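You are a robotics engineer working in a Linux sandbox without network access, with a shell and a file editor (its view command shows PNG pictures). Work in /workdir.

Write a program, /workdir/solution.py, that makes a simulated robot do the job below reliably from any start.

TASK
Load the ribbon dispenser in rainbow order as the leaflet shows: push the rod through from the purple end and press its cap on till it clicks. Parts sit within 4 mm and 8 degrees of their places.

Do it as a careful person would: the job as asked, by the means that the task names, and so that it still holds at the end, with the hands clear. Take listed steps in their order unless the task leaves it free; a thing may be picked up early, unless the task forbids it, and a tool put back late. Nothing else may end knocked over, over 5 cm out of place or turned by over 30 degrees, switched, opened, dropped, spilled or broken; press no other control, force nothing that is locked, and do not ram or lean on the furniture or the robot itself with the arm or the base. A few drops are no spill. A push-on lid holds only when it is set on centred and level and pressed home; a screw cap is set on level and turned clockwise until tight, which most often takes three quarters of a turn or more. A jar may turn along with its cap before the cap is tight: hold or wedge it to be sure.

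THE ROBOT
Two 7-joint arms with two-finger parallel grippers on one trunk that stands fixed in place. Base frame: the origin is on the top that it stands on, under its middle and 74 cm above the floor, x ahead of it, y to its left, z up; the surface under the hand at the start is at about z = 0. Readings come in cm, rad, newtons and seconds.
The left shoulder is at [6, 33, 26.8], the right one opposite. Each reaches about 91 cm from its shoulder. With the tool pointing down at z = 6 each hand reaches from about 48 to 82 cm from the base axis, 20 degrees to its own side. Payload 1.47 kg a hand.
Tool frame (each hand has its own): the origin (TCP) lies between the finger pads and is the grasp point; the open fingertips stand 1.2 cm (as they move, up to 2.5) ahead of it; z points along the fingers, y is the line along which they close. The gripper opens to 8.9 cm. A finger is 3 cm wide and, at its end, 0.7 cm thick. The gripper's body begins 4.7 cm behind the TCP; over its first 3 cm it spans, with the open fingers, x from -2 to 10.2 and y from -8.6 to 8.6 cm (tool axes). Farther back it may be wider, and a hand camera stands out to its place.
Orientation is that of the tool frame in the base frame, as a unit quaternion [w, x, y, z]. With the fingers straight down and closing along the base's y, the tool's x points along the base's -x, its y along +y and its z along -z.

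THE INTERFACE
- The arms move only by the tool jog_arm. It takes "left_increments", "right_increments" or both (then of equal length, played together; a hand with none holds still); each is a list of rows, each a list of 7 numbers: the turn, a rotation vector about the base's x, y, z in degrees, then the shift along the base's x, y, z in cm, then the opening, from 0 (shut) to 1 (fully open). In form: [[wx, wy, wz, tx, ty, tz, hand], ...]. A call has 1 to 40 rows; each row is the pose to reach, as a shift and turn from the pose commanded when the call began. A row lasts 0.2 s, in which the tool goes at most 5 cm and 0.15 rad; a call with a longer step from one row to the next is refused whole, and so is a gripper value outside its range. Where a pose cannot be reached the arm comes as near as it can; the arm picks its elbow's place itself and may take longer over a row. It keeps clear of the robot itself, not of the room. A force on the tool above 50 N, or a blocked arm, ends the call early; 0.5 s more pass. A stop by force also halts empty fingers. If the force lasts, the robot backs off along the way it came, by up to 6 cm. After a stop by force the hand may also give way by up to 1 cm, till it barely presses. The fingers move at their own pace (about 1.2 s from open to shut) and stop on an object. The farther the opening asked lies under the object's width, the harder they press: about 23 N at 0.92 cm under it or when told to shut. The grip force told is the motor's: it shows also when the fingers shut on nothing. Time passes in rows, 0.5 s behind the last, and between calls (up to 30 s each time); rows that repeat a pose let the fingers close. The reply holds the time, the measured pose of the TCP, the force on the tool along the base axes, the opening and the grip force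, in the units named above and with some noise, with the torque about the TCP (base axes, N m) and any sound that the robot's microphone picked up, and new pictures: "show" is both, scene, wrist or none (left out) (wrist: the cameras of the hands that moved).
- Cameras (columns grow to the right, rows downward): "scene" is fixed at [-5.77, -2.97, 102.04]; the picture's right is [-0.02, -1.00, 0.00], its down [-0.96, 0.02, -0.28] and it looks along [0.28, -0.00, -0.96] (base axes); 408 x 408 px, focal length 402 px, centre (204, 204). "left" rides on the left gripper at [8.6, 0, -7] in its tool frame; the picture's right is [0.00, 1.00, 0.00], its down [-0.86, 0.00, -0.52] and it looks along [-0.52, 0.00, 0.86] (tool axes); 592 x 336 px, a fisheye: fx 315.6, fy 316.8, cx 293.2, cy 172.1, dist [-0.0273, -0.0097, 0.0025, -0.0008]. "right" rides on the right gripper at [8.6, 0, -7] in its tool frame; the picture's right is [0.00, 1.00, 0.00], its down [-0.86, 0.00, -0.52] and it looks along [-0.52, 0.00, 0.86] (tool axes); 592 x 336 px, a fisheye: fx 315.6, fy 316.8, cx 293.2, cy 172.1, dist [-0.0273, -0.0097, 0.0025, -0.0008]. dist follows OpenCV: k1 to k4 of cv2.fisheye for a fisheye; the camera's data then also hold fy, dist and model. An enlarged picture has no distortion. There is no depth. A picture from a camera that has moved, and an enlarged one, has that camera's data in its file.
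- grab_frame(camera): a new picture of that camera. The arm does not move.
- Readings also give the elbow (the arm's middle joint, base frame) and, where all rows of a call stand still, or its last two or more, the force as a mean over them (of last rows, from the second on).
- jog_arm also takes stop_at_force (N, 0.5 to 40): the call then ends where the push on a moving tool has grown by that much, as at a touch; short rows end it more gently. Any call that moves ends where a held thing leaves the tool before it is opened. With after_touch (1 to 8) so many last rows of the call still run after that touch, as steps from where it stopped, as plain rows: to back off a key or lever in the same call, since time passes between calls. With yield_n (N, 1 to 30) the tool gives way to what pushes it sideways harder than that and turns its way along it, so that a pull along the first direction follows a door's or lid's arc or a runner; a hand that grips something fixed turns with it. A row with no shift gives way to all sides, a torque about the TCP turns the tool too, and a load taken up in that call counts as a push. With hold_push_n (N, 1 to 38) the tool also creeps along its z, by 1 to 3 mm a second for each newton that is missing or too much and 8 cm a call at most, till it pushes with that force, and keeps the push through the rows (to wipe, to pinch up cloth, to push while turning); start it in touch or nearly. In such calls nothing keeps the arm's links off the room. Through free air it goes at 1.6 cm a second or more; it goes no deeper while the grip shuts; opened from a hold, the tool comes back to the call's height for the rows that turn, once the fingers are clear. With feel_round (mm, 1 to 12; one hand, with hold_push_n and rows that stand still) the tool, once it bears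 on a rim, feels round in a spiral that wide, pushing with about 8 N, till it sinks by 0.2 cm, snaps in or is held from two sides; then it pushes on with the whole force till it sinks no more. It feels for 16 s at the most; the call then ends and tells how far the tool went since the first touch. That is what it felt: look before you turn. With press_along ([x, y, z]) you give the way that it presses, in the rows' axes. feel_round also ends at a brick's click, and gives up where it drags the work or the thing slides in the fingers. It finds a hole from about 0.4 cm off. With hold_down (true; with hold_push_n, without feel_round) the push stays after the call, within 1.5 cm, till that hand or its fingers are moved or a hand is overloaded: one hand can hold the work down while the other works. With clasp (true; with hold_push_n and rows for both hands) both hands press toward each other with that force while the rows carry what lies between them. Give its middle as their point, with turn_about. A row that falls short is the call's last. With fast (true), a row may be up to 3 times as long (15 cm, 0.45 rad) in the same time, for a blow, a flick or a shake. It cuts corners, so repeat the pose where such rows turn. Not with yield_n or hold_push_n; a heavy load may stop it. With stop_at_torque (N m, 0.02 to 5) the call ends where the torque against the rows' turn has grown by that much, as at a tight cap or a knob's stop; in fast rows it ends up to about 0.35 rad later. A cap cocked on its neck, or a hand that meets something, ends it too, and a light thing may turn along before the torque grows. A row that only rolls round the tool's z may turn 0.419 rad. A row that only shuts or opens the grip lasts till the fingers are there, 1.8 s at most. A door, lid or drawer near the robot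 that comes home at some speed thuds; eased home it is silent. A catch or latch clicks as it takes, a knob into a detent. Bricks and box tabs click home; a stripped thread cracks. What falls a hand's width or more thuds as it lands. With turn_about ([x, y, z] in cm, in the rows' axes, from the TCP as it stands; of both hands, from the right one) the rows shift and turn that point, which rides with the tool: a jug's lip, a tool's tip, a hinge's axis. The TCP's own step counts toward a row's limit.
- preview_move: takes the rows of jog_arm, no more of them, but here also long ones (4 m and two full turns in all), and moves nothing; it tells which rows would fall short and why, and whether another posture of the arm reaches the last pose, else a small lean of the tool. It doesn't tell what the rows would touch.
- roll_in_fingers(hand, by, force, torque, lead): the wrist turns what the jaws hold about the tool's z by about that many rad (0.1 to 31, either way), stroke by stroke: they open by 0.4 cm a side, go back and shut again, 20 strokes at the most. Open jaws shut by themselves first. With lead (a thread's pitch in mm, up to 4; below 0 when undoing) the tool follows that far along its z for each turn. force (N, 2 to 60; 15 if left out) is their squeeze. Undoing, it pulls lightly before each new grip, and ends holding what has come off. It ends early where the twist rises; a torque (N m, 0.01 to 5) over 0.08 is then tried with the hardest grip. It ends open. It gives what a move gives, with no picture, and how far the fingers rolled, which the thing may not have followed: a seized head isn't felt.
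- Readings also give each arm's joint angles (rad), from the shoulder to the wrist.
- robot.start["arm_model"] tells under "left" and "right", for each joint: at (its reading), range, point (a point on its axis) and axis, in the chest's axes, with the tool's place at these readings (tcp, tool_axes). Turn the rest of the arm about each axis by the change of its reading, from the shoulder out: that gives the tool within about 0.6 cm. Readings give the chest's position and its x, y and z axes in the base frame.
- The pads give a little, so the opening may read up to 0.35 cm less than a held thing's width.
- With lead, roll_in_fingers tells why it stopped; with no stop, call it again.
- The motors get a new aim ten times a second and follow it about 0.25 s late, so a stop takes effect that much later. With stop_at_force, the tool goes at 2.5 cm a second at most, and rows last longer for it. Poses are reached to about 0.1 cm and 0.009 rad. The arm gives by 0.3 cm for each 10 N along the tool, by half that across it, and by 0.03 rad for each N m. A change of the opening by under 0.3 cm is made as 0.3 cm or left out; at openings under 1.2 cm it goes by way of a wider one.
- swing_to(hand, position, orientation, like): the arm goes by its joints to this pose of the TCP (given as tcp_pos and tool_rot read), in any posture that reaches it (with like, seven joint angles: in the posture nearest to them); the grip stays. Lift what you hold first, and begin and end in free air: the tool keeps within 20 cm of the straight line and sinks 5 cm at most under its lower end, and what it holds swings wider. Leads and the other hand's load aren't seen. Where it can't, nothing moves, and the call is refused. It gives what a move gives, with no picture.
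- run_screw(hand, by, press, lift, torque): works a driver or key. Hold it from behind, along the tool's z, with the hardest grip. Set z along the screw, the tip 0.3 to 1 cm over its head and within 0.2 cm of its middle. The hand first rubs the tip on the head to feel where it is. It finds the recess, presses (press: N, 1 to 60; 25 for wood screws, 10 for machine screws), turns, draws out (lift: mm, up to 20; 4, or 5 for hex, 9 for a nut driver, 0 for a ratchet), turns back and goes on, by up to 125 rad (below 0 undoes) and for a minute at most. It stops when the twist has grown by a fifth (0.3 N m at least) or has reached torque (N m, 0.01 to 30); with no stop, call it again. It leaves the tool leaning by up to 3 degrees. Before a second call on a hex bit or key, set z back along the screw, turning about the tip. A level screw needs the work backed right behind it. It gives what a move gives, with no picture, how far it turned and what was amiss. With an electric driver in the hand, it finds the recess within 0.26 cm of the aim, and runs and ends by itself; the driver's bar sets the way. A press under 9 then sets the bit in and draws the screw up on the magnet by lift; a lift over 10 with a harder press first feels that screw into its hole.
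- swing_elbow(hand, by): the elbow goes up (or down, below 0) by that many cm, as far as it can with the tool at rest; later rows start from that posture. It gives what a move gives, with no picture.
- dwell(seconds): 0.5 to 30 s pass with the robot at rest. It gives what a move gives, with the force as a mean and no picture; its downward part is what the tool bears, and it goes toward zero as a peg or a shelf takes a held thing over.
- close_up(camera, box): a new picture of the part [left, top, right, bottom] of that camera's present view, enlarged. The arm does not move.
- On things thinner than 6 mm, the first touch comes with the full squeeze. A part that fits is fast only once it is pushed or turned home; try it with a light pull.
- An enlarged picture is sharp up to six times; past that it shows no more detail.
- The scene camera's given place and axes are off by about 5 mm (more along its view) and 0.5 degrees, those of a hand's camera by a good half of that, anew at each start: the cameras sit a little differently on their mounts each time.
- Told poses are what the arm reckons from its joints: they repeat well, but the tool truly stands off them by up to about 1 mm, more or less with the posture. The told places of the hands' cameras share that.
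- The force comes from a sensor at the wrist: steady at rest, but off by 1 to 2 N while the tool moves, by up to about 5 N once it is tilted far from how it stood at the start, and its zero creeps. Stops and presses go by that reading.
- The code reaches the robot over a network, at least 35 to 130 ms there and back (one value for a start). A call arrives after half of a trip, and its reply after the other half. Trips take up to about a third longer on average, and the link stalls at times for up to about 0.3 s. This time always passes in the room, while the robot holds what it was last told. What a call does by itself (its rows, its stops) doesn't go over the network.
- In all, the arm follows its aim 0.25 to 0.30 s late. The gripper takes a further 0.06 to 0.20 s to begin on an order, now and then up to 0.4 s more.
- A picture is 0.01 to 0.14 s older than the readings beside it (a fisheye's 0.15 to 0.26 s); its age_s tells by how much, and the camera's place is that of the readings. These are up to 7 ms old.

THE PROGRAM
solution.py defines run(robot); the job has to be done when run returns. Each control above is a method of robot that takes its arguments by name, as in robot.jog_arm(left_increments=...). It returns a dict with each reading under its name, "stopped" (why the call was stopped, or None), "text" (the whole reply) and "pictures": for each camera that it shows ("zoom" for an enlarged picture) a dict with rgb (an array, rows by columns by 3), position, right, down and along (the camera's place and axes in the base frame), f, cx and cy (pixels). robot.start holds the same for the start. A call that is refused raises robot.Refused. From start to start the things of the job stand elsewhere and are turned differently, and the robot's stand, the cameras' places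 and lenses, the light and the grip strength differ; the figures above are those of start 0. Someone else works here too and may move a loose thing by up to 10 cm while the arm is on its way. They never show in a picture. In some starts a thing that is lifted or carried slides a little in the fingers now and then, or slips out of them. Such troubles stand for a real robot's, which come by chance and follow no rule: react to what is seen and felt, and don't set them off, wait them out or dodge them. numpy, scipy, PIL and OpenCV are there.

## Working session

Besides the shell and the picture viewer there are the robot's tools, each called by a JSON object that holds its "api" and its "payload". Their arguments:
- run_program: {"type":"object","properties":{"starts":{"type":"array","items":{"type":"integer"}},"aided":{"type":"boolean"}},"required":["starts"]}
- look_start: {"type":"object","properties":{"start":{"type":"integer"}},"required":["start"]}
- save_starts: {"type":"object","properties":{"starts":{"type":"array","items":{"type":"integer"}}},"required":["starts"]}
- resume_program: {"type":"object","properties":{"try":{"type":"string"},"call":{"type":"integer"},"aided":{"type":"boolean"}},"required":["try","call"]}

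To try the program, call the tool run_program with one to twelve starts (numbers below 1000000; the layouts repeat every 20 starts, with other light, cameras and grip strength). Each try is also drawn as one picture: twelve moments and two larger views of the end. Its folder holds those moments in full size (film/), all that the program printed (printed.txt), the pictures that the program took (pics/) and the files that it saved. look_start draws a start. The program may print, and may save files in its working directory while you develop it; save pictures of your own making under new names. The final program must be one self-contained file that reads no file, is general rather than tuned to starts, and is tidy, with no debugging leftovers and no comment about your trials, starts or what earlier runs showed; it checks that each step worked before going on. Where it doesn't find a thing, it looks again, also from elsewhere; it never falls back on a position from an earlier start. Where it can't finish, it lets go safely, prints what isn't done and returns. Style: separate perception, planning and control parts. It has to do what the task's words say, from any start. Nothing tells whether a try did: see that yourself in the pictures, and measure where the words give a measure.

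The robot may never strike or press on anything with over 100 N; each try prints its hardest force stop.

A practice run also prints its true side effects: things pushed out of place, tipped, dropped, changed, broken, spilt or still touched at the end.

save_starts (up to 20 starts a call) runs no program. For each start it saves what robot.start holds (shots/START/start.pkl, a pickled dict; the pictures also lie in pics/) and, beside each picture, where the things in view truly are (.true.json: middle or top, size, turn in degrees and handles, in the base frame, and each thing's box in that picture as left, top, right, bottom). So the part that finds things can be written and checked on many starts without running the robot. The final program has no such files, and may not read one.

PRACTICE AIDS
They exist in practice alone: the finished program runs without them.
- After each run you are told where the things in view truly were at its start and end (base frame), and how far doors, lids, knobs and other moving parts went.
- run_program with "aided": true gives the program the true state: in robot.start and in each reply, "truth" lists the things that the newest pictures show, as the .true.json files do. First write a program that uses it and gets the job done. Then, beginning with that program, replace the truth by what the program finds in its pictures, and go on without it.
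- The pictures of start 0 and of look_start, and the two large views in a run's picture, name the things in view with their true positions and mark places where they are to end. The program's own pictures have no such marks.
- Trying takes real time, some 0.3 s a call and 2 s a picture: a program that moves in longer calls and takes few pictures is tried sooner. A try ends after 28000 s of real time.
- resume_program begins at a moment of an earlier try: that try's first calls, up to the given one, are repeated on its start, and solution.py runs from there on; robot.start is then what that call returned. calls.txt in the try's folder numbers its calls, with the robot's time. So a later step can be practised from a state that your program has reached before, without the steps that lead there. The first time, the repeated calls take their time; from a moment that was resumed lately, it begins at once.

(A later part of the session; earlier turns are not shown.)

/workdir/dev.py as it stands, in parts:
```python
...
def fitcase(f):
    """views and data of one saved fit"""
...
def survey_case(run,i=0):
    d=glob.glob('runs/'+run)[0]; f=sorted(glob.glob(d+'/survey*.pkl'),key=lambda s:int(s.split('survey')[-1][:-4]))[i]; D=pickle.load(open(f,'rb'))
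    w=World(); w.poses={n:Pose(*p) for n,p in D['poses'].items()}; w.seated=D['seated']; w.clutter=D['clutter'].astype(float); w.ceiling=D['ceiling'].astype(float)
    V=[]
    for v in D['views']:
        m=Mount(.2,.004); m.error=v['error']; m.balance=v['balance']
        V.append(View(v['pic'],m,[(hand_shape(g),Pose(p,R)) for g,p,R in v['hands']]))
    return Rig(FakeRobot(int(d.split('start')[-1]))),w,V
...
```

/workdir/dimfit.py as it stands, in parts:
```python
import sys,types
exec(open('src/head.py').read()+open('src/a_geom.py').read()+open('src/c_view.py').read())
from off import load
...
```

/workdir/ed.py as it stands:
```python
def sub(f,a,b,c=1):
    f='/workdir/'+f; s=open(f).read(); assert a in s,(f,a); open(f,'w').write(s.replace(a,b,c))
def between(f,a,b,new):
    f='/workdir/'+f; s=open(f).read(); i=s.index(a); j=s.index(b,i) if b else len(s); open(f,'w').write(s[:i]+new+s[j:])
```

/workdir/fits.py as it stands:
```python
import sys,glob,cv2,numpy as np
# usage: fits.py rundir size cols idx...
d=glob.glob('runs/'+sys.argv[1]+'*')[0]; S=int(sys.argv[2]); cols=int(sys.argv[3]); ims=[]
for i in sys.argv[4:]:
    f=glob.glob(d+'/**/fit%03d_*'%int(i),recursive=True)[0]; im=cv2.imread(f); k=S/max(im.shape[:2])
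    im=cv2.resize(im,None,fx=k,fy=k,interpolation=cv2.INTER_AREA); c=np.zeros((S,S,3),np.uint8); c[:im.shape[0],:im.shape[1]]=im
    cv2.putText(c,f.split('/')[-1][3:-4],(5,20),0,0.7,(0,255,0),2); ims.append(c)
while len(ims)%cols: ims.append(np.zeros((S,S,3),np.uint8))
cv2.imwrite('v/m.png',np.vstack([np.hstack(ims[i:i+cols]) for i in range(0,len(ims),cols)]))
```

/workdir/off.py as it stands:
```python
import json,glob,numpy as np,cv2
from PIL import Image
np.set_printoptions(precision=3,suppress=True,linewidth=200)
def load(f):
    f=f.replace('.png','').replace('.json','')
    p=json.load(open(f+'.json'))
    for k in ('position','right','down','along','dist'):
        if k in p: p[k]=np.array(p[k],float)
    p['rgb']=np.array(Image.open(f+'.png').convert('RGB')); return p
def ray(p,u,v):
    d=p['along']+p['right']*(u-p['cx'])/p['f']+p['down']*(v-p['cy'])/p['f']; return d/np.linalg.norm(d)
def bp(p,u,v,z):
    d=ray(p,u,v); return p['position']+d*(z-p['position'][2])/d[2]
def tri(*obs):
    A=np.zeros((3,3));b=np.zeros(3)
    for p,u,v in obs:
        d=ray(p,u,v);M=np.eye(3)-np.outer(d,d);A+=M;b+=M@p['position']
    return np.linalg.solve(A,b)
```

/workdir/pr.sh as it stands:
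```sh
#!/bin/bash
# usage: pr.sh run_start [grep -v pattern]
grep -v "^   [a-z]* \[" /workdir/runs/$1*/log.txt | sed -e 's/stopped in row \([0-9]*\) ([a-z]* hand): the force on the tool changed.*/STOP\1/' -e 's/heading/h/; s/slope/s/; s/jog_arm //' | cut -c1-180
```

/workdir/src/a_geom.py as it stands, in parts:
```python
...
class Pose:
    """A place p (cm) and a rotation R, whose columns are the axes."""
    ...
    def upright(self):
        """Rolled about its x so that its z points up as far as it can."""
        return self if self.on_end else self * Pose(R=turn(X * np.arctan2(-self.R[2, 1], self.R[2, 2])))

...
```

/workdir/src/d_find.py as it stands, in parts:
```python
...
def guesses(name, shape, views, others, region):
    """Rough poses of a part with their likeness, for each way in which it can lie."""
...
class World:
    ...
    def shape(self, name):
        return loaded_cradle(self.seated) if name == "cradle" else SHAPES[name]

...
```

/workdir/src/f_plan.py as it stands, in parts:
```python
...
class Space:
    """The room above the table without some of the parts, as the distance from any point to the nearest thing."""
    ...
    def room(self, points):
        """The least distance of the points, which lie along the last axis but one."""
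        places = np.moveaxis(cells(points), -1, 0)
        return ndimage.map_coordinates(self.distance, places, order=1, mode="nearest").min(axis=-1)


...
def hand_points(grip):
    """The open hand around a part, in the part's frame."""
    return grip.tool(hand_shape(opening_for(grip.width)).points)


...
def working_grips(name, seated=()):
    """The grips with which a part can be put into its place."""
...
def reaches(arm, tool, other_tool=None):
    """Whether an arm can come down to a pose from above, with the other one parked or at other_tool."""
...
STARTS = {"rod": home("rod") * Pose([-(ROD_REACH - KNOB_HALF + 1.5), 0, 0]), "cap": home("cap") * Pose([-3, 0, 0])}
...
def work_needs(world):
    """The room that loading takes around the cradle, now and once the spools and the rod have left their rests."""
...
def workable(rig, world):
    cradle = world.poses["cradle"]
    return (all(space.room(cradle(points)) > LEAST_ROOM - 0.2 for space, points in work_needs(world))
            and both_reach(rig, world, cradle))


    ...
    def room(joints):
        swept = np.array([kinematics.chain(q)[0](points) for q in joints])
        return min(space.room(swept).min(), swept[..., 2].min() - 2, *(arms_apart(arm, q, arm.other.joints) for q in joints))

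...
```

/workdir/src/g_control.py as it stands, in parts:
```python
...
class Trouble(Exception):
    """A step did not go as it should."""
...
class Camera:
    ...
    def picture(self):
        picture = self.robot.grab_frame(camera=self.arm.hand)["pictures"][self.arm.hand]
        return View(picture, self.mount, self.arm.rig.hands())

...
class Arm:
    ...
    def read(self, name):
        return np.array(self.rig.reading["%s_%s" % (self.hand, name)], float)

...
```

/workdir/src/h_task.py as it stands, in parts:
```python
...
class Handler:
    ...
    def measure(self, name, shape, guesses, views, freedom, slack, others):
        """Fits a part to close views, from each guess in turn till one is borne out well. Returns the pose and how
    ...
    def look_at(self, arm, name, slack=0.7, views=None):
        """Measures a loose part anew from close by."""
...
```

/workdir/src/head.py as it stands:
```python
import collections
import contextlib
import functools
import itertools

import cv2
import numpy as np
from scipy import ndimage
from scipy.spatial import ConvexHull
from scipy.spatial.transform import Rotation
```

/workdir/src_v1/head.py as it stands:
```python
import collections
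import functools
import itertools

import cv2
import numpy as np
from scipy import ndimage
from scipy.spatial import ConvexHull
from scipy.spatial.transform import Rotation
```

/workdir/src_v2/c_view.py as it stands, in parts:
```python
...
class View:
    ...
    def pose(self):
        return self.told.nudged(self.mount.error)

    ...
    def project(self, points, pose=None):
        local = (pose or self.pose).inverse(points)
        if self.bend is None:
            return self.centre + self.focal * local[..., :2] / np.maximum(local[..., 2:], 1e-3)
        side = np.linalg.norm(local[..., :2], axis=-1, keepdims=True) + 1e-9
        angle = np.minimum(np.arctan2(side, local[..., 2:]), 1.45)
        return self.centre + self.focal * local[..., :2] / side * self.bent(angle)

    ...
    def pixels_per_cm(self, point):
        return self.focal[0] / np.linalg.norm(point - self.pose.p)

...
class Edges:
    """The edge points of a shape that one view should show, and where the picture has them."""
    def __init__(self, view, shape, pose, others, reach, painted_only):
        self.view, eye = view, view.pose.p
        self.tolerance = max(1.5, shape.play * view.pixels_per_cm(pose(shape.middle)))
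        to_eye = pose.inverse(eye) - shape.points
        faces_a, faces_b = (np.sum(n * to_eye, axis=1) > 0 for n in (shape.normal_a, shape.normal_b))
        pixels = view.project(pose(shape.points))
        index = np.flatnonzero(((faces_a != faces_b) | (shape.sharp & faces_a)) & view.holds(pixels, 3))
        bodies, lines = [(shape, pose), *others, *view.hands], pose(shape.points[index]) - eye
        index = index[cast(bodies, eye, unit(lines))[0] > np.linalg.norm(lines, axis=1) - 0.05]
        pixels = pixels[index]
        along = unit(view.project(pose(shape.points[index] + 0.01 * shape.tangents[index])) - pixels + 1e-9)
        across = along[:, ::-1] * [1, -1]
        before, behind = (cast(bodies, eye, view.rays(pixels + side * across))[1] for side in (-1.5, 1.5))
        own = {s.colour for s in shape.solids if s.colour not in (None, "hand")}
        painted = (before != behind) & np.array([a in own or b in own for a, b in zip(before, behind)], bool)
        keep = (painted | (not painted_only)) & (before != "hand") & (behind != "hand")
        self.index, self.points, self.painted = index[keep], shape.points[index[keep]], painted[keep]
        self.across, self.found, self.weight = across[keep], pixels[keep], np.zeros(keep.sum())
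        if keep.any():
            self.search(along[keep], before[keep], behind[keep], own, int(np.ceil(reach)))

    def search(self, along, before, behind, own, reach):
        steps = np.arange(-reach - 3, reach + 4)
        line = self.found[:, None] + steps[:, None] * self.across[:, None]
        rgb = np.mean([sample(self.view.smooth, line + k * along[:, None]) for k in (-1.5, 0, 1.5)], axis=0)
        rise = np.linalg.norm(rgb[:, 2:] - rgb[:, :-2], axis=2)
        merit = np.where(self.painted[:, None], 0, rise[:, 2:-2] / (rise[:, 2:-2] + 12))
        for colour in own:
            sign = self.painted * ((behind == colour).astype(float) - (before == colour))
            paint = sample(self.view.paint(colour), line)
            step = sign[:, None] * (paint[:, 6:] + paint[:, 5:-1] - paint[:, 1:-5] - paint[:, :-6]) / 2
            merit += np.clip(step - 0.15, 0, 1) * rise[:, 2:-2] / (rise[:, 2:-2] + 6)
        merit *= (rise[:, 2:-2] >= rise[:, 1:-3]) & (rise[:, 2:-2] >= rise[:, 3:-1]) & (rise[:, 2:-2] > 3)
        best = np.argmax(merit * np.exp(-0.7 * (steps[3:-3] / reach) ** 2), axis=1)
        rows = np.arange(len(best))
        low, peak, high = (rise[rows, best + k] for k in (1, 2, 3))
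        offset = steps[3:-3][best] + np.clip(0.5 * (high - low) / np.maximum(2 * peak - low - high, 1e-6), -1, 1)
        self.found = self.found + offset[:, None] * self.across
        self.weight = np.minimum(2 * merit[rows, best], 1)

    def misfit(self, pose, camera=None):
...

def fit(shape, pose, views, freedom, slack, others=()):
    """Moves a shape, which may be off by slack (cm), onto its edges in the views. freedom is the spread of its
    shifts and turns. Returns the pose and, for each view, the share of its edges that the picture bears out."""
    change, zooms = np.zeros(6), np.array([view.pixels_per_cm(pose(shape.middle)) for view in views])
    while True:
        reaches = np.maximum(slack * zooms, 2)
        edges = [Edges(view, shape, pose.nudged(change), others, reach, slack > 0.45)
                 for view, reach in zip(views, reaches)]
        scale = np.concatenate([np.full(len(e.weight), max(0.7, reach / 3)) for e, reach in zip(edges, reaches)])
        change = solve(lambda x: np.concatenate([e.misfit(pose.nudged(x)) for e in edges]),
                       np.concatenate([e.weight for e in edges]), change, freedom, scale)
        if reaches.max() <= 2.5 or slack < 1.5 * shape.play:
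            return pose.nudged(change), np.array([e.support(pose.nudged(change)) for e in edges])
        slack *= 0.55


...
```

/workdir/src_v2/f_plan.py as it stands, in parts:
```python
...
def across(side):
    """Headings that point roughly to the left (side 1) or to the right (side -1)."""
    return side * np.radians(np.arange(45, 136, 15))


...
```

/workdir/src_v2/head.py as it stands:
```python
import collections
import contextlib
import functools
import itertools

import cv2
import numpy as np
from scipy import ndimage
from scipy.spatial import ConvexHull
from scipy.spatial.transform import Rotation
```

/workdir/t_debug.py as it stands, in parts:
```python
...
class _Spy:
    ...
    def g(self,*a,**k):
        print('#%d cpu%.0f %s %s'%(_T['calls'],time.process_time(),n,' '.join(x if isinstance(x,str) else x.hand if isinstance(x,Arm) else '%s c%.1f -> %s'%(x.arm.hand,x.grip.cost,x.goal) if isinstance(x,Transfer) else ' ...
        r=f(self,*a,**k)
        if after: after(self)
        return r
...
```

View /workdir/v/m.png

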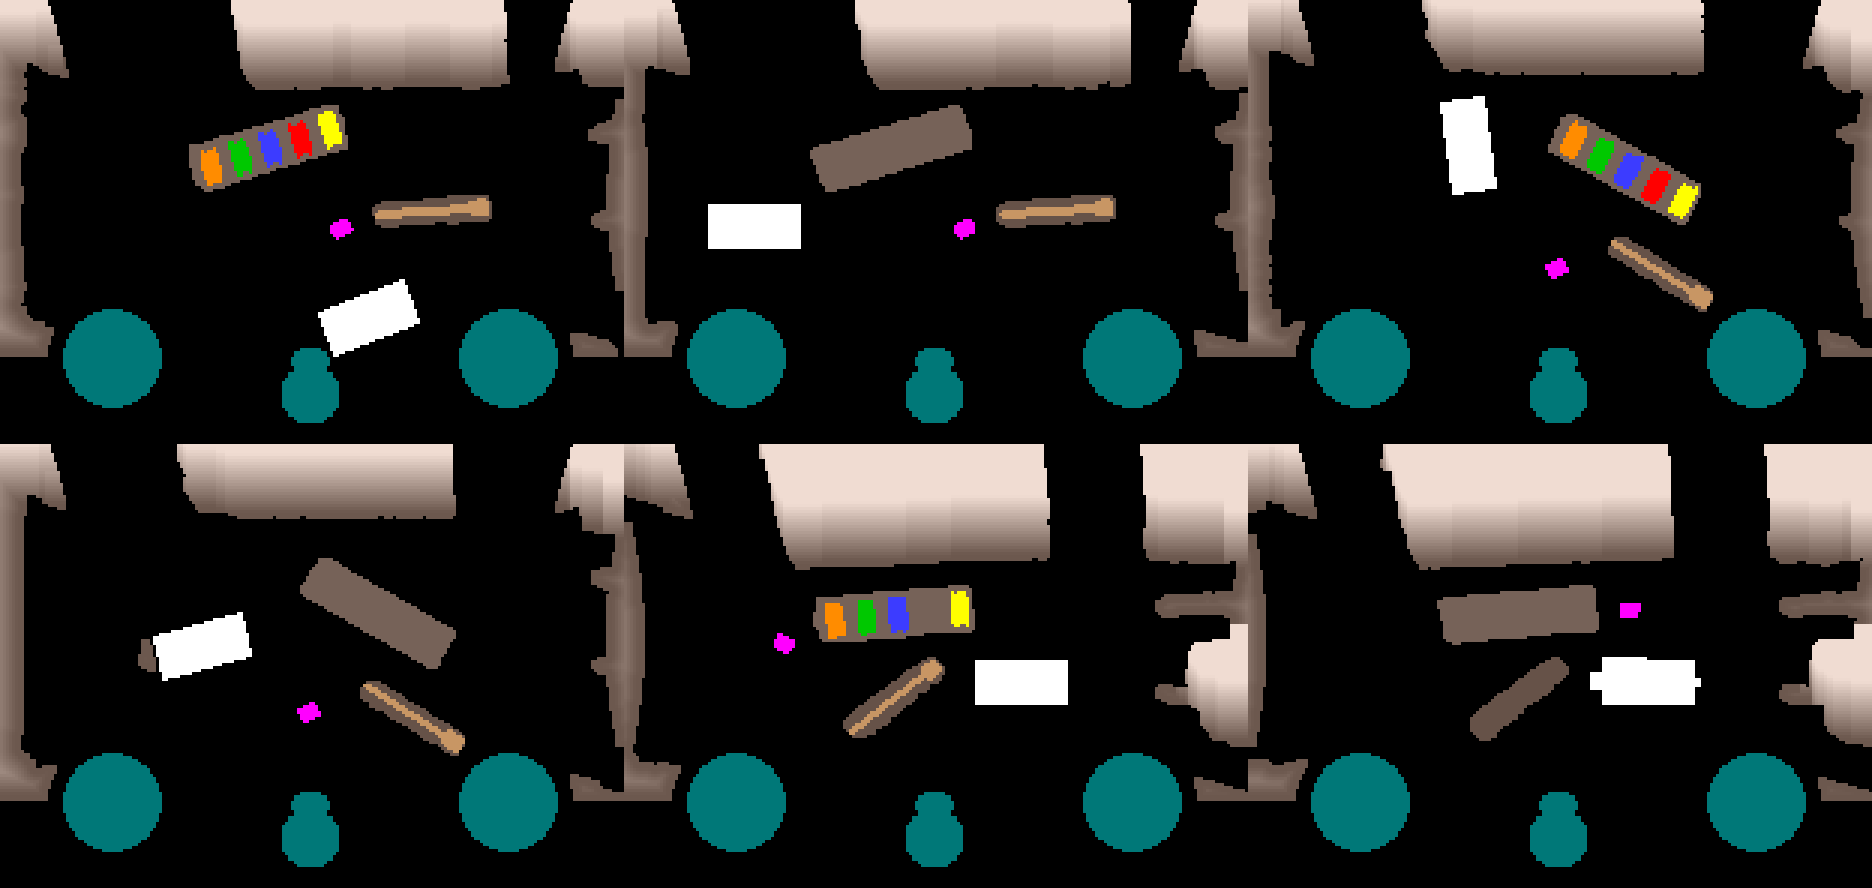

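```bash
cd /workdir; ./pr.sh 027_start15 | sed -n '/press_cap/,$p' | head -64; ./pr.sh 027_start15 | sed -n '1,40p'
```

```text
#262 cpu131 press_cap 
#262 cpu136 approach cap left c0.0 -> [28.00 26.00 1.21] h 90.0 s 0.0
  fit077 #268 cap [32.44 25.19 1.09] h -119.3 s -0.1 moved [-0.07 -0.05 -0.11] sup [0.82] err [-0.05 -0.1  -0.11] 0.7 end 0 1.00
  fit078 #270 cap [32.42 25.18 1.08] h -119.4 s 0.0 moved [ 0.02 -0.01 -0.01] sup [0.67] err [-0.04 -0.11 -0.12] 0.6 end 0 1.00
   #272 t452 left p[32.45 25.17  2.68] f[-0.4 -0.2  0.1] gap 4.16  
  fit079 #276 cap [32.40 25.17 10.90] h -119.5 s 0.1 moved [-0.04 -0.    0.05] sup [0.75] err [-0.01 -0.13 -0.1 ] -178.5 end 0 1.00
#276 cpu137 lay_down left 
  fit080 #279 cap [27.92 25.96 10.92] h 90.1 s -0.2 moved [-0.02  0.04  0.02] sup [0.8] err [-0.04  0.08 -0.08] 173.1 end 0 1.00
   #280 t467 left p[27.96 26.08  3.56] f[-0.2 -0.3  0.2] gap 2.57  
   #281 t470 left p[28.03 26.06  2.66] f[-0.3 -0.3  0.4] gap 2.57 STOP12
#281 cpu138 let_go left
  fit081 #284 cap [28.03 25.96 1.06] h 90.2 s -0.1 moved [-0.04 -0.03 -0.14] sup [0.81] err [-0.04  0.07 -0.14] 0.2 end 0 1.00
#284 cpu141 approach cap left c0.0 -> [38.00 -12.00 1.21] h 90.0 s 0.0
  fit082 #288 cap [28.06 26.01 1.07] h 90.2 s -0.1 moved [ 0.05 -0.03  0.  ] sup [0.82] err [ 0.01  0.04 -0.13] 0.2 end 1 0.47
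  fit083 #290 cap [28.05 26.04 1.12] h 90.2 s -0.1 moved [0.04 0.01 0.05] sup [0.81] err [ 0.04  0.05 -0.08] 0.2 end 1 0.31
   #292 t487 left p[28.01 26.07  2.68] f[-0.2 -0.1  0.5] gap 4.05  
  fit084 #296 cap [28.11 26.05 10.99] h 90.5 s -0.2 moved [-0.01 -0.03  0.05] sup [0.75] err [ 0.05 -0.01 -0.11] -89.5 end 1 0.23
#296 cpu142 lay_down left 
  fit085 #299 cap [37.96 -12.02 10.95] h 89.9 s -0.1 moved [-0.02  0.04 -0.03] sup [0.82] err [-0.02  0.04 -0.05] -83.1 end 1 0.16
   #300 t500 left p[ 37.99 -11.88   3.55] f[-0.3 -0.6  0.2] gap 2.40  
   #301 t504 left p[ 37.99 -11.97   2.67] f[-0.1 -0.3  0.4] gap 2.40 STOP13
#301 cpu142 let_go left
  fit086 #304 cap [38.03 -12.02 1.10] h 89.6 s -0.1 moved [-0.02 -0.03 -0.11] sup [0.79] err [-0.01 -0.03 -0.1 ] -0.4 end 1 0.46
#304 cpu145 approach cap right c0.0 -> [38.00 -12.00 1.21] h 90.0 s 0.0
  fit087 #310 cap [38.08 -11.95 1.24] h 89.8 s 0.0 moved [ 0.07 -0.05  0.15] sup [0.79] err [ 0.05 -0.08  0.04] -0.2 end 1 0.38
  fit088 #312 cap [38.10 -11.92 1.28] h 89.8 s -0.0 moved [ 0.03 -0.02  0.04] sup [0.86] err [ 0.08 -0.1   0.08] -0.2 end 1 0.28
   #314 t526 right p[ 38.1  -11.96   2.89] f[ 0.   0.2 -0.1] gap 4.00  
  fit089 #318 cap [38.07 -11.93 10.83] h 89.9 s -0.3 moved [-0.04  0.01 -0.02] sup [0.86] err [ 0.07 -0.07  0.03] -88.1 end 1 0.16
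#318 cpu146 lay_down right 
  fit090 #321 cap [37.98 -12.01 10.95] h 89.8 s 0.2 moved [-0.03  0.01  0.02] sup [0.83] err [0.09 0.02 0.05] -57.2 end 1 0.15
   #322 t538 right p[ 38.03 -12.01   3.6 ] f[-0.1 -0.4 -0.2] gap 2.40  
   #323 t540 right p[ 38.04 -11.98   2.88] f[ 0.  -0.4 -0.3] gap 2.40 STOP10
#323 cpu147 let_go right
  fit091 #326 cap [38.01 -11.97 1.24] h 89.8 s -0.1 moved [ 0.03 -0.01  0.04] sup [0.8] err [ 0.03 -0.    0.04] -0.2 end 1 0.38
#326 cpu151 approach cap right c0.0 -> [38.00 -12.00 1.21] h 90.0 s 0.0
  fit092 #330 cap [38.01 -11.96 1.22] h 89.8 s 0.1 moved [ 0.01 -0.   -0.02] sup [0.8] err [ 0.04 -0.01  0.02] -0.2 end 1 0.38
  fit093 #332 cap [38.02 -11.93 1.25] h 89.8 s -0.1 moved [ 0.03 -0.02  0.02] sup [0.86] err [ 0.07 -0.02  0.05] -0.2 end 1 0.31
   #334 t557 right p[ 38.   -11.95   2.81] f[-0.3 -0.4  0.1] gap 4.00  
  fit094 #338 cap [38.01 -11.92 10.95] h 89.9 s -0.2 moved [-0.04  0.02 -0.02] sup [0.84] err [ 0.08 -0.01  0.05] -83.1 end 1 0.15
#338 cpu152 lay_down right 
  fit095 #341 cap [37.97 -11.96 10.94] h 89.9 s 0.3 moved [-0.01  0.   -0.01] sup [0.85] err [ 0.04 -0.07  0.04] -37.1 end 1 0.16
   #342 t570 right p[ 37.96 -11.99   3.6 ] f[-0.1 -0.3  0. ] gap 2.40  
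   #343 t572 right p[ 38.   -11.96   2.85] f[-0.2 -0.1  0.6] gap 2.40 STOP11
#343 cpu153 let_go right
  fit096 #346 cap [38.00 -11.97 1.20] h 89.8 s -0.1 moved [ 0.03 -0.   -0.  ] sup [0.78] err [ 0.03 -0.1   0.  ] 0.8 end 1 0.39
Trouble: no hand can take the cap.
#372 cpu158 survey 6
  seated ('red', 'orange', 'yellow', 'green', 'blue', 'rod') missing []
#372 cpu191 place_cradle 
#372 cpu191 press_cap 
#372 cpu195 approach cap right c0.0 -> [38.00 -14.00 1.21] h 90.0 s 0.0
  fit097 #376 cap [37.98 -11.94 1.25] h 89.8 s -0.1 moved [0.   0.01 0.07] sup [0.79] err [ 0.06 -0.07  0.05] 0.8 end 1 0.38
  fit098 #378 cap [37.98 -11.93 1.24] h 89.8 s -0.0 moved [ 0.01 -0.01 -0.01] sup [0.86] err [ 0.07 -0.08  0.04] 0.8 end 1 0.30
   #380 t655 right p[ 37.96 -11.92   2.8 ] f[-0.3 -0.3  0.1] gap 3.97  
  fit099 #384 cap [37.91 -11.95 10.95] h 90.2 s -0.1 moved [0.   0.03 0.01] sup [0.83] err [ 0.05 -0.01  0.05] -82.8 end 1 0.16
#384 cpu196 lay_down right 
  fit100 #387 cap [37.98 -14.01 10.92] h 90.1 s -0.1 moved [-0.   -0.02  0.  ] sup [0.86] err [ 0.09 -0.08  0.02] -82.9 end 1 0.17
   #388 t668 right p[ 38.05 -13.97   3.58] f[ 0.  -0.2 -0.2] gap 2.40  
   #389 t670 right p[ 38.02 -14.04   2.79] f[ 0.1 -0.2  0.2] gap 2.40 STOP11
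#389 cpu197 let_go right
  fit101 #392 cap [38.00 -14.04 1.20] h 90.0 s 0.0 moved [-0.04 -0.   -0.  ] sup [0.8] err [ 0.06 -0.    0.  ] 0.0 end 1 0.38
#392 cpu202 approach cap right c0.0 -> [38.00 -14.00 1.21] h 90.0 s 0.0
  fit102 #396 cap [37.99 -14.03 1.25] h 90.1 s -0.0 moved [0.02 0.01 0.05] sup [0.81] err [0.07 0.01 0.05] 0.1 end 1 0.39
  fit103 #398 cap [38.02 -13.99 1.27] h 90.0 s -0.1 moved [ 0.04 -0.02  0.02] sup [0.87] err [ 0.11 -0.02  0.07] 0.0 end 1 0.27
#32 cpu7 survey 6
  seated () missing []
#32 cpu37 place_cradle 
#32 cpu60 approach cradle right c0.0 -> [26.00 -14.00 0.00] h 90.0 s 0.0
  fit000 #36 cradle [34.87 -18.77 0.03] h 91.4 s 0.0 moved [0.02 0.01 0.03] sup [0.83] err [ 0.13 -0.07  0.03] 0.4
  fit001 #38 cradle [34.87 -18.79 0.06] h 91.4 s 0.0 moved [-0.02 -0.01  0.06] sup [0.8] err [ 0.11 -0.07  0.06] 0.4
   #40 t84 right p[ 34.83 -18.81   3.66] f[ 0.3 -0.2 -0.1] gap 7.59  
  fit002 #44 cradle [34.91 -18.77 8.90] h 91.5 s 0.2 moved [ 0.   -0.03 -0.01] sup [0.74] err [ 0.02 -0.11  0.  ] 0.5
#44 cpu62 lay_down right 
  fit003 #47 cradle [26.01 -13.96 8.86] h 90.1 s -0.0 moved [0.04 0.02 0.02] sup [0.77] err [ 0.14 -0.1   0.06] 0.1
   #48 t97 right p[ 25.97 -14.13   4.44] f[-0.3  0.  -4.7] gap 5.99  
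   #49 t100 right p[ 26.01 -14.12   3.66] f[ 0.4  0.  -3.3] gap 5.99 STOP10
#49 cpu62 let_go right
  fit004 #52 cradle [26.02 -14.10 0.03] h 90.1 s 0.0 moved [-0.1  -0.02  0.03] sup [0.82] err [ 0.1  -0.12  0.03] 0.1
#52 cpu63 load_spool red
#52 cpu63 approach red left c0.0 -> [26.03 -19.30 4.23] h 90.1 s 0.0
  fit005 #58 red [37.65 0.97 4.14] h 95.1 s -0.0 moved [-0.07  0.16 -0.08] sup [0.82] err [-0.02  0.15 -0.06] 0.1
  fit006 #60 red [37.65 0.97 4.13] h 95.1 s -0.0 moved [ 0.  0. -0.] sup [0.79] err [-0.02  0.15 -0.07] 0.1
   #62 t120 left p[37.52  1.76  5.32] f[ 0.1 -0.2  0.3] gap 6.99  
  fit007 #66 red [37.59 0.99 11.27] h 95.0 s -0.1 moved [-0.01  0.06  0.02] sup [0.91] err [ 0.    0.11 -0.03] 32.0
  fit008 #69 cradle [26.07 -14.16 -0.09] h 89.9 s 0.1 moved [-0.06 -0.05 -0.09] sup [0.5] err [ 0.04 -0.17 -0.09] -0.1
  fit009 #69 cradle [26.05 -13.69 0.08] h 89.8 s -0.0 moved [-0.09 -0.04  0.08] sup [0.23] err [ 0.51 -0.15  0.08] -0.2
  fit010 #69 cradle [26.06 -14.54 0.03] h 89.8 s 0.0 moved [ 0.06 -0.04  0.03] sup [0.32] err [-0.34 -0.16  0.03] -0.2
  fit011 #69 cradle [25.50 -14.15 -0.11] h 89.9 s 0.1 moved [-0.05 -0.08 -0.11] sup [0.56] err [ 0.04  0.4  -0.11] -0.1
  fit012 #71 red [25.46 -18.94 10.23] h 89.9 s 0.1 moved [-0.01 -0.01 -0.02] sup [0.91] err [-0.04  0.14 -0.07] 21.9
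  fit013 #72 cradle [25.53 -14.22 0.01] h 89.9 s -0.0 moved [-0.07 -0.04  0.01] sup [0.09] err [-0.02  0.36  0.01] -0.1
  fit014 #72 cradle [25.51 -13.63 -0.02] h 90.2 s 0.0 moved [ 0.03 -0.01 -0.02] sup [0.11] err [ 0.57  0.39 -0.02] 0.2
  fit015 #72 cradle [25.53 -14.71 0.02] h 89.9 s -0.0 moved [-0.05 -0.03  0.02] sup [0.36] err [-0.51  0.37  0.02] -0.1
  fit016 #72 cradle [24.89 -14.25 0.04] h 90.0 s -0.1 moved [-0.1   0.01  0.04] sup [0.17] err [-0.04  1.01  0.04] 0.0
  fit017 #72 cradle [26.03 -14.19 -0.04] h 90.0 s 0.0 moved [-0.04  0.07 -0.04] sup [0.27] err [ 0.01 -0.13 -0.04] -0.0
   #74 t138 left p[ 25.55 -18.66   8.25] f[-0.2 -0.2  0.5] gap 5.32  
   #76 t142 left p[ 25.57 -19.06   5.61] f[ 0.4 -0.2  0.4] gap 5.32 STOP16
#76 cpu69 let_go left
  fit018 #79 cradle [25.55 -14.73 0.06] h 90.0 s -0.4 moved [-0.02 -0.02  0.06] sup [0.28] err [-0.11  0.45  0.06] -0.0
  fit019 #79 cradle [25.55 -14.28 0.03] h 89.9 s -0.0 moved [-0.07 -0.01  0.03] sup [0.05] err [0.32 0.45 0.03] -0.1
  fit020 #79 cradle [25.54 -15.14 0.04] h 89.8 s 0.0 moved [ 0.07 -0.01  0.04] sup [0.] err [-0.54  0.45  0.04] -0.2
  fit021 #79 cradle [25.04 -14.70 0.05] h 89.8 s -0.3 moved [ 0.   -0.11  0.05] sup [0.21] err [-0.09  0.96  0.05] -0.2
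  fit022 #79 cradle [26.06 -14.71 0.04] h 89.9 s -0.3 moved [-0.    0.07  0.04] sup [0.27] err [-0.09 -0.06  0.04] -0.1
Trouble: the cradle is not as expected.
#105 cpu75 survey 6
```

```bash
cd /workdir; cat > q5.py <<'E'
exec(open('dev.py').read())
rig,w,V=survey_case('027_start15',2)
c=w.poses['cradle']; print(c,w.seated)
sp=Space(w,[], 'cap'); g=working_grips('cap')[0]; h=hand_points(g)
print('take',sp.room(w.poses['cap'](h)),'goal',sp.room((c*STARTS['cap'])(h)),reaches(rig.right,c*STARTS['cap']*g.tool),workable(rig,w),[s.room(c(p)) for s,p in work_needs(w)])
E
python3 q5.py; python3 fits.py 027_start15 480 3 4 8 11 13 17 22
```

```text
[26.12 -15.11 -0.05] heading 89.7 slope -0.0 ('red', 'orange', 'yellow', 'green', 'blue', 'rod')
take 2.9205781888414775 goal 2.37144882035612 False False [np.float64(3.151909628589153), np.float64(1.5039717417886391)]
```

View /workdir/v/m.png

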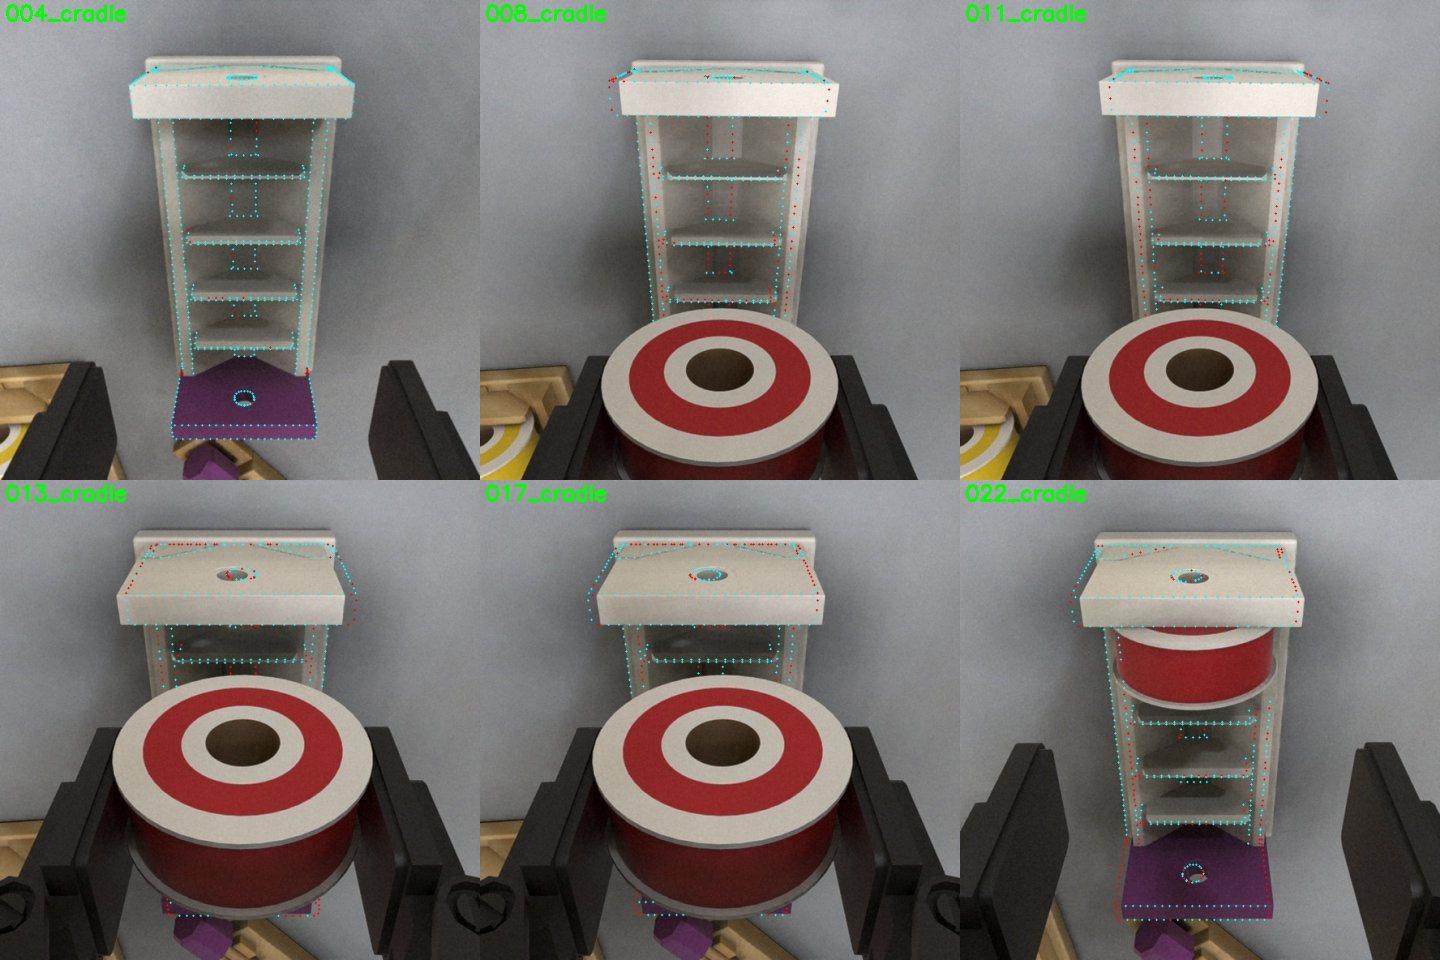

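```bash
cd /workdir; grep -h "^Trouble" runs/02[1-7]*/log.txt | cut -c1-90 | sed 's/row [0-9]*/row N/' | sort | uniq -c | sort -rn; cat > q6.py <<'E'
import glob,re,numpy as np,collections
S=collections.defaultdict(list)
for f in glob.glob('runs/02[5-7]*/log.txt'):
    for l in open(f):
        m=re.search(r'fit(\d+) #(\d+) (\w+) .*sup \[(.*?)\] err \[(.*?)\]',l)
        if m:
            s=np.nan_to_num(np.array(m[4].split(),float)).min(); e=np.array(m[5].split(),float); n=m[3] if m[3] in('cradle','rod','cap') else 'spool'
            S[n,np.abs(e).max()<0.33].append((s,f.split('/')[1],m[1]))
for k in sorted(S):
    s=np.array([x[0] for x in S[k]]); print(k,len(s),np.histogram(s,[0,.35,.45,.55,.6,.65,.7,.75,1])[0])
    if not k[1]: print('   ',[x for x in S[k] if x[0]>0.35])
    else: print('   ',[x for x in S[k] if x[0]<0.55][:30])
E
python3 q6.py
```

```text
     10 Trouble: the left hand was stopped (left hand): the force on the tool passed its limit at 
      8 Trouble: the cradle cannot be brought to a place with room around it.
      7 Trouble: the cradle is not as expected.
      7 Trouble: no hand can take the cap.
      6 Trouble: the left hand was stopped in row N (left hand): the force on the tool passed its 
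      5 Trouble: swing_to was refused: it found no way there; nothing moved.
      3 Trouble: the rod has slid in the fingers.
      3 Trouble: the right hand was stopped in row N (right hand): the held thing left the tool; t
      3 Trouble: the left hand was stopped in row N (left hand): the force on the tool changed by 
      3 Trouble: the left hand was stopped (left hand): the held thing left the tool; the commande
      3 Trouble: no hand can take the red.
      2 Trouble: the right hand was stopped (right hand): the held thing left the tool; the comman
      2 Trouble: the fingers did not close on the rod.
      2 Trouble: the cap is not as expected.
      1 Trouble: the rod is not as expected.
      1 Trouble: the rod does not go through.
      1 Trouble: the left hand was stopped in row N (left hand): the held thing left the tool; the
      1 Trouble: the left hand did not get to its goal (stopped in row N (left hand): the held thi
      1 Trouble: the green has slid in the fingers.
      1 Trouble: the cradle did not come down as it should.
      1 Trouble: the blue has slid in the fingers.
('cap', np.False_) 15 [13  2  0  0  0  0  0  0]
    [(np.float64(0.39), '025_start9', '068')]
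('cap', np.True_) 244 [  0   2   5   5   3   5   5 219]
    [(np.float64(0.41), '025_start9', '072'), (np.float64(0.39), '025_start9', '074'), (np.float64(0.48), '027_start12', '077'), (np.float64(0.49), '027_start12', '078'), (np.float64(0.48), '027_start12', '079'), (np.float64(0.47), '027_start12', '080'), (np.float64(0.49), '027_start12', '081')]
('cradle', np.False_) 153 [148   4   0   1   0   0   0   0]
    [(np.float64(0.56), '027_start15', '011'), (np.float64(0.36), '027_start15', '015'), (np.float64(0.36), '026_start11', '027'), (np.float64(0.36), '026_start11', '028')]
('cradle', np.True_) 628 [ 55   8  99  47  46  53  65 255]
    [(np.float64(0.54), '027_start3', '006'), (np.float64(0.52), '027_start3', '021'), (np.float64(0.52), '027_start3', '022'), (np.float64(0.26), '027_start3', '023'), (np.float64(0.2), '027_start3', '024'), (np.float64(0.3), '027_start3', '072'), (np.float64(0.46), '027_start14', '004'), (np.float64(0.12), '027_start14', '005'), (np.float64(0.4), '027_start14', '006'), (np.float64(0.47), '027_start14', '012'), (np.float64(0.47), '027_start14', '013'), (np.float64(0.25), '027_start14', '014'), (np.float64(0.51), '025_start1', '000'), (np.float64(0.52), '025_start1', '001'), (np.float64(0.22), '025_start1', '002'), (np.float64(0.51), '025_start1', '003'), (np.float64(0.49), '025_start1', '005'), (np.float64(0.17), '025_start1', '007'), (np.float64(0.47), '025_start1', '012'), (np.float64(0.47), '025_start1', '014'), (np.float64(0.47), '025_start1', '016'), (np.float64(0.47), '025_start1', '020'), (np.float64(0.21), '025_start1', '022'), (np.float64(0.51), '025_start1', '032'), (np.float64(0.51), '025_start1', '033'), (np.float64(0.33), '025_start1', '034'), (np.float64(0.54), '025_start9', '010'), (np.float64(0.54), '025_start9', '011'),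 (np.float64(0.17), '025_start9', '013'), (np.float64(0.15), '025_start9', '014')]
('rod', np.False_) 53 [37  4  9  1  0  1  0  1]
    [(np.float64(0.54), '025_start1', '072'), (np.float64(0.54), '025_start1', '074'), (np.float64(0.54), '025_start1', '075'), (np.float64(0.54), '025_start1', '076'), (np.float64(0.53), '026_start1', '097'), (np.float64(0.53), '026_start1', '099'), (np.float64(0.52), '026_start1', '100'), (np.float64(0.53), '026_start1', '101'), (np.float64(0.55), '026_start1', '107'), (np.float64(0.77), '026_start1', '121'), (np.float64(0.45), '027_start17', '086'), (np.float64(0.41), '027_start17', '088'), (np.float64(0.44), '027_start17', '098'), (np.float64(0.44), '027_start17', '100'), (np.float64(0.4), '027_start17', '101'), (np.float64(0.68), '027_start17', '108')]
('rod', np.True_) 296 [  9   8  34   6   6   9  18 206]
    [(np.float64(0.54), '025_start1', '073'), (np.float64(0.47), '025_start1', '077'), (np.float64(0.47), '025_start1', '078'), (np.float64(0.48), '025_start1', '079'), (np.float64(0.0), '025_start1', '083'), (np.float64(0.0), '025_start1', '088'), (np.float64(0.53), '025_start1', '093'), (np.float64(0.52), '025_start1', '094'), (np.float64(0.53), '025_start1', '095'), (np.float64(0.53), '025_start1', '096'), (np.float64(0.53), '025_start1', '097'), (np.float64(0.48), '025_start1', '098'), (np.float64(0.48), '025_start1', '099'), (np.float64(0.48), '025_start1', '100'), (np.float64(0.4), '025_start1', '103'), (np.float64(0.39), '025_start1', '105'), (np.float64(0.39), '025_start1', '106'), (np.float64(0.35), '025_start1', '107'), (np.float64(0.52), '026_start1', '098'), (np.float64(0.48), '026_start1', '102'), (np.float64(0.48), '026_start1', '103'), (np.float64(0.48), '026_start1', '104'), (np.float64(0.49), '026_start1', '108'), (np.float64(0.49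), '026_start1', '109'), (np.float64(0.44), '026_start1', '110'), (np.float64(0.44), '026_start1', '111'), (np.float64(0.51), '026_start1', '112'), (np.float64(0.5), '025_start5', '056'), (np.float64(0.45), '025_start5', '057'), (np.float64(0.49), '025_start5', '058')]
('spool', np.False_) 2 [2 0 0 0 0 0 0 0]
    []
('spool', np.True_) 466 [  0   1   1   0   2   7  94 361]
    [(np.float64(0.38), '027_start14', '033'), (np.float64(0.45), '027_start19', '009')]
```

```bash
cd /workdir; cp -r src src_v3; python3 - <<'E'
from ed import *
sub('src/c_view.py','''        self.across, self.found, self.weight = across[keep], pixels[keep], np.zeros(keep.sum())
''','''        self.across, self.found, self.weight = across[keep], pixels[keep], np.zeros(keep.sum())
        self.expected, self.merit = self.found, np.zeros((keep.sum(), 1))
''')
sub('src/c_view.py','''        self.weight = np.minimum(2 * merit[rows, best], 1)
''','''        self.merit = np.minimum(2 * merit, 1)
        self.weight = self.merit[rows, best]

    def votes(self, pose, shifts, blur):
        """For each small shift of the shape, how many of its edges come to lie on edges of the picture."""
        slope = [np.sum((self.view.project(pose(self.points + 0.01 * axis)) - self.expected) * self.across, axis=1) / 0.01
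                 for axis in np.eye(3)]
        steps = np.arange(self.merit.shape[1])
        near = np.max(self.merit[:, None] * np.exp(-((steps[:, None] - steps) / blur) ** 2), axis=2)
        index = np.clip(np.round(shifts @ slope + steps.mean()), 0, steps[-1]).astype(int)
        return near[np.arange(len(near)), index].sum(axis=1)
''')
sub('src/c_view.py','''def fit(shape''','''def vote(shape, pose, views, freedom, slack, others):
    """The pose shifted, by up to slack, to where most of the shape's edges meet edges of the views."""
    limits = np.minimum(slack, 1.5 * freedom[:3])
    shifts = np.array(list(itertools.product(*(np.linspace(-limit, limit, 2 * int(limit / 0.08) + 1) for limit in limits))))
    votes = 0
    for view in views:
        zoom = view.pixels_per_cm(pose(shape.middle))
        votes += Edges(view, shape, pose, others, 1.2 * slack * zoom, False).votes(pose, shifts, max(1.5, 0.1 * zoom))
    return pose * Pose(shifts[np.argmax(votes)])


def fit(shape''')
E
cat > q7.py <<'E'
exec(open('dev.py').read())
import os
part=int(sys.argv[1]); out=[]
for d in sorted(glob.glob('runs/02[67]*'))[part::2]:
    last=None; groups=[]
    for l in open(d+'/log.txt'):
        m=re.search(r'fit(\d+) #(\d+) (\w+) .*sup \[(.*?)\]',l)
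        if m:
            s=np.nan_to_num(np.array(m[4].split(),float)).min()
            if (m[2],m[3])!=last: groups.append([m[1],m[3],s,s])
            groups[-1][3]=max(groups[-1][3],s); last=(m[2],m[3])
    for i,(n,name,s0,sb) in enumerate(groups):
        if sb>0.72 and i%8: continue
        if int(n)>130: continue
        D=fitcase(d+'/fit%s.pkl'%n); t=time.time()
        g=vote(D['shape'],D['pose'],D['V'],D['freedom'],D['slack'],D['others']); t=time.time()-t
        p,s=fit(D['shape'],g,D['V'],D['freedom'],0.25,D['others']); s=np.nan_to_num(s).min()
        mid={'cradle':[0,0,2.9],'rod':[7.95,0,0]}.get(name,[0,0,0])
        e=(p(mid)-D['true'])@p.upright.R if D['true'] is not None else np.zeros(3)
        print(d[5:],n,name,len(D['seated']),'first %.2f best %.2f vote %.2f'%(s0,sb,s),e.round(2),'%.2fs'%t,flush=True)
E
(OMP_NUM_THREADS=1 python3 q7.py 0 > v/a.txt 2>&1 & OMP_NUM_THREADS=1 python3 q7.py 1 > v/b.txt 2>&1; wait); cat v/a.txt v/b.txt > v/c.txt; wc -l v/c.txt; python3 - <<'E'
import re,numpy as np
L=[l for l in open('/workdir/v/c.txt')]
R=[(l,*map(float,re.search(r'first (\S+) best (\S+) vote (\S+)',l).groups())) for l in L if 'first' in l]
print([l for l in L if 'first' not in l][:10])
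print('better');[print(l.strip()) for l,a,b,c in R if c>b+0.06]
print('worse');[print(l.strip()) for l,a,b,c in R if c<b-0.06]
print(sum(abs(c-b)<=0.06 for l,a,b,c in R))
E
```

```text
315 v/c.txt
[]
better
027_start15 008 cradle 0 first 0.50 best 0.56 vote 0.79 [ 0.04  0.12 -0.1 ] 0.07s
027_start15 013 cradle 0 first 0.09 best 0.36 vote 0.69 [ 0.04  0.09 -0.1 ] 0.06s
027_start15 018 cradle 0 first 0.28 best 0.28 vote 0.79 [ 0.06  0.15 -0.12] 0.06s
027_start17 121 rod 5 first 0.62 best 0.62 vote 0.75 [ 0.09 -0.07  0.09] 0.11s
027_start14 044 cradle 3 first 0.71 best 0.71 vote 0.85 [-0.06 -0.07  0.03] 0.10s
worse
026_start1 097 rod 5 first 0.53 best 0.53 vote 0.34 [ 0.12 -0.48 -0.39] 0.04s
026_start1 107 rod 5 first 0.55 best 0.55 vote 0.46 [-0.53  0.01 -0.42] 0.02s
026_start1 116 rod 5 first 0.14 best 0.18 vote 0.11 [ 0.69 -0.02  3.19] 0.03s
027_start17 077 rod 5 first 0.02 best 0.52 vote 0.00 [-0.73 -0.05 -0.32] 0.05s
027_start17 083 rod 5 first 0.28 best 0.45 vote 0.27 [ 0.35 -0.25 -1.37] 0.08s
026_start6 049 rod 5 first 0.65 best 0.65 vote 0.49 [ 0.03 -0.09 -0.41] 0.06s
027_start18 079 rod 5 first 0.55 best 0.55 vote 0.46 [-0.08  0.05 -0.23] 0.03s
027_start18 092 rod 5 first 0.88 best 0.88 vote 0.53 [-0.01  0.29 -0.13] 0.07s
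302
```

```bash
cd /workdir; python3 - <<'E'
from ed import *
T='src/h_task.py'; P='src/f_plan.py'; G='src/g_control.py'; K='src/e_kin.py'
between(T,'    def measure(self','    def look_at(self','''    def measure(self, name, shape, guesses, views, freedom, slack, others):
        """Fits a part to close views, from each guess in turn till one is borne out well. Returns the pose and how
        well the worst view bears it out."""
        def starts():
            yield guesses[0], slack
            yield vote(shape, guesses[0], views, freedom, 0.8, others), 0.25
            yield from ((guess, slack) for guess in guesses[1:])

        best, pose = 0.38, None
        for guess, its_slack in starts():
            fitted, support = fit(shape, guess, views, freedom, its_slack, others)
            if np.nan_to_num(support).min() > best:
                best, pose = np.nan_to_num(support).min(), fitted
            if best > 0.7:
                break
        if pose is None:
            raise Trouble("the %s is not as expected" % name)
        return pose, best

''')
E
sed -n '/def measure/,/def look_at_load/p' src/h_task.py; cat ed.py
```

```text
    def measure(self, name, shape, guesses, views, freedom, slack, others):
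        """Fits a part to close views, from each guess in turn till one is borne out well. Returns the pose and how
        well the worst view bears it out."""
        def starts():
            yield guesses[0], slack
            yield vote(shape, guesses[0], views, freedom, 0.8, others), 0.25
            yield from ((guess, slack) for guess in guesses[1:])

        best, pose = 0.38, None
        for guess, its_slack in starts():
            fitted, support = fit(shape, guess, views, freedom, its_slack, others)
            if np.nan_to_num(support).min() > best:
                best, pose = np.nan_to_num(support).min(), fitted
            if best > 0.7:
                break
        if pose is None:
            raise Trouble("the %s is not as expected" % name)
        return pose, best

    def look_at(self, arm, name, slack=0.7, views=None):
        """Measures a loose part anew from close by."""
        shape, pose = self.world.shape(name), self.world.poses[name]
        if name == "cradle":
            pose = Pose.level(pose.p * [1, 1, 0], pose.yaw)
        views, others = views or [self.snap(arm, shape, pose)], self.world.bodies(name) + self.loads()
        guesses = [pose * Pose(shift) for shift in (0 * X, 0.5 * X, -0.5 * X, 0.6 * Y, -0.6 * Y)]
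        freedom = freedom_of(ON_TABLE if name == "cradle" else LOOSE, pose)
        pose, _ = self.measure(name, shape, guesses, views, freedom, slack, others)
        if name == "cap" and cap_is_backwards(views, pose):
            pose, _ = self.measure(name, shape, [pose * END_FOR_END], views, freedom, 0.3, others)
        self.world.poses[name] = pose
        return pose

    def look_at_load(self, arm, views=None):
def sub(f,a,b,c=1):
    f='/workdir/'+f; s=open(f).read(); assert a in s,(f,a); open(f,'w').write(s.replace(a,b,c))
def between(f,a,b,new):
    f='/workdir/'+f; s=open(f).read(); i=s.index(a); j=s.index(b,i) if b else len(s); open(f,'w').write(s[:i]+new+s[j:])
```

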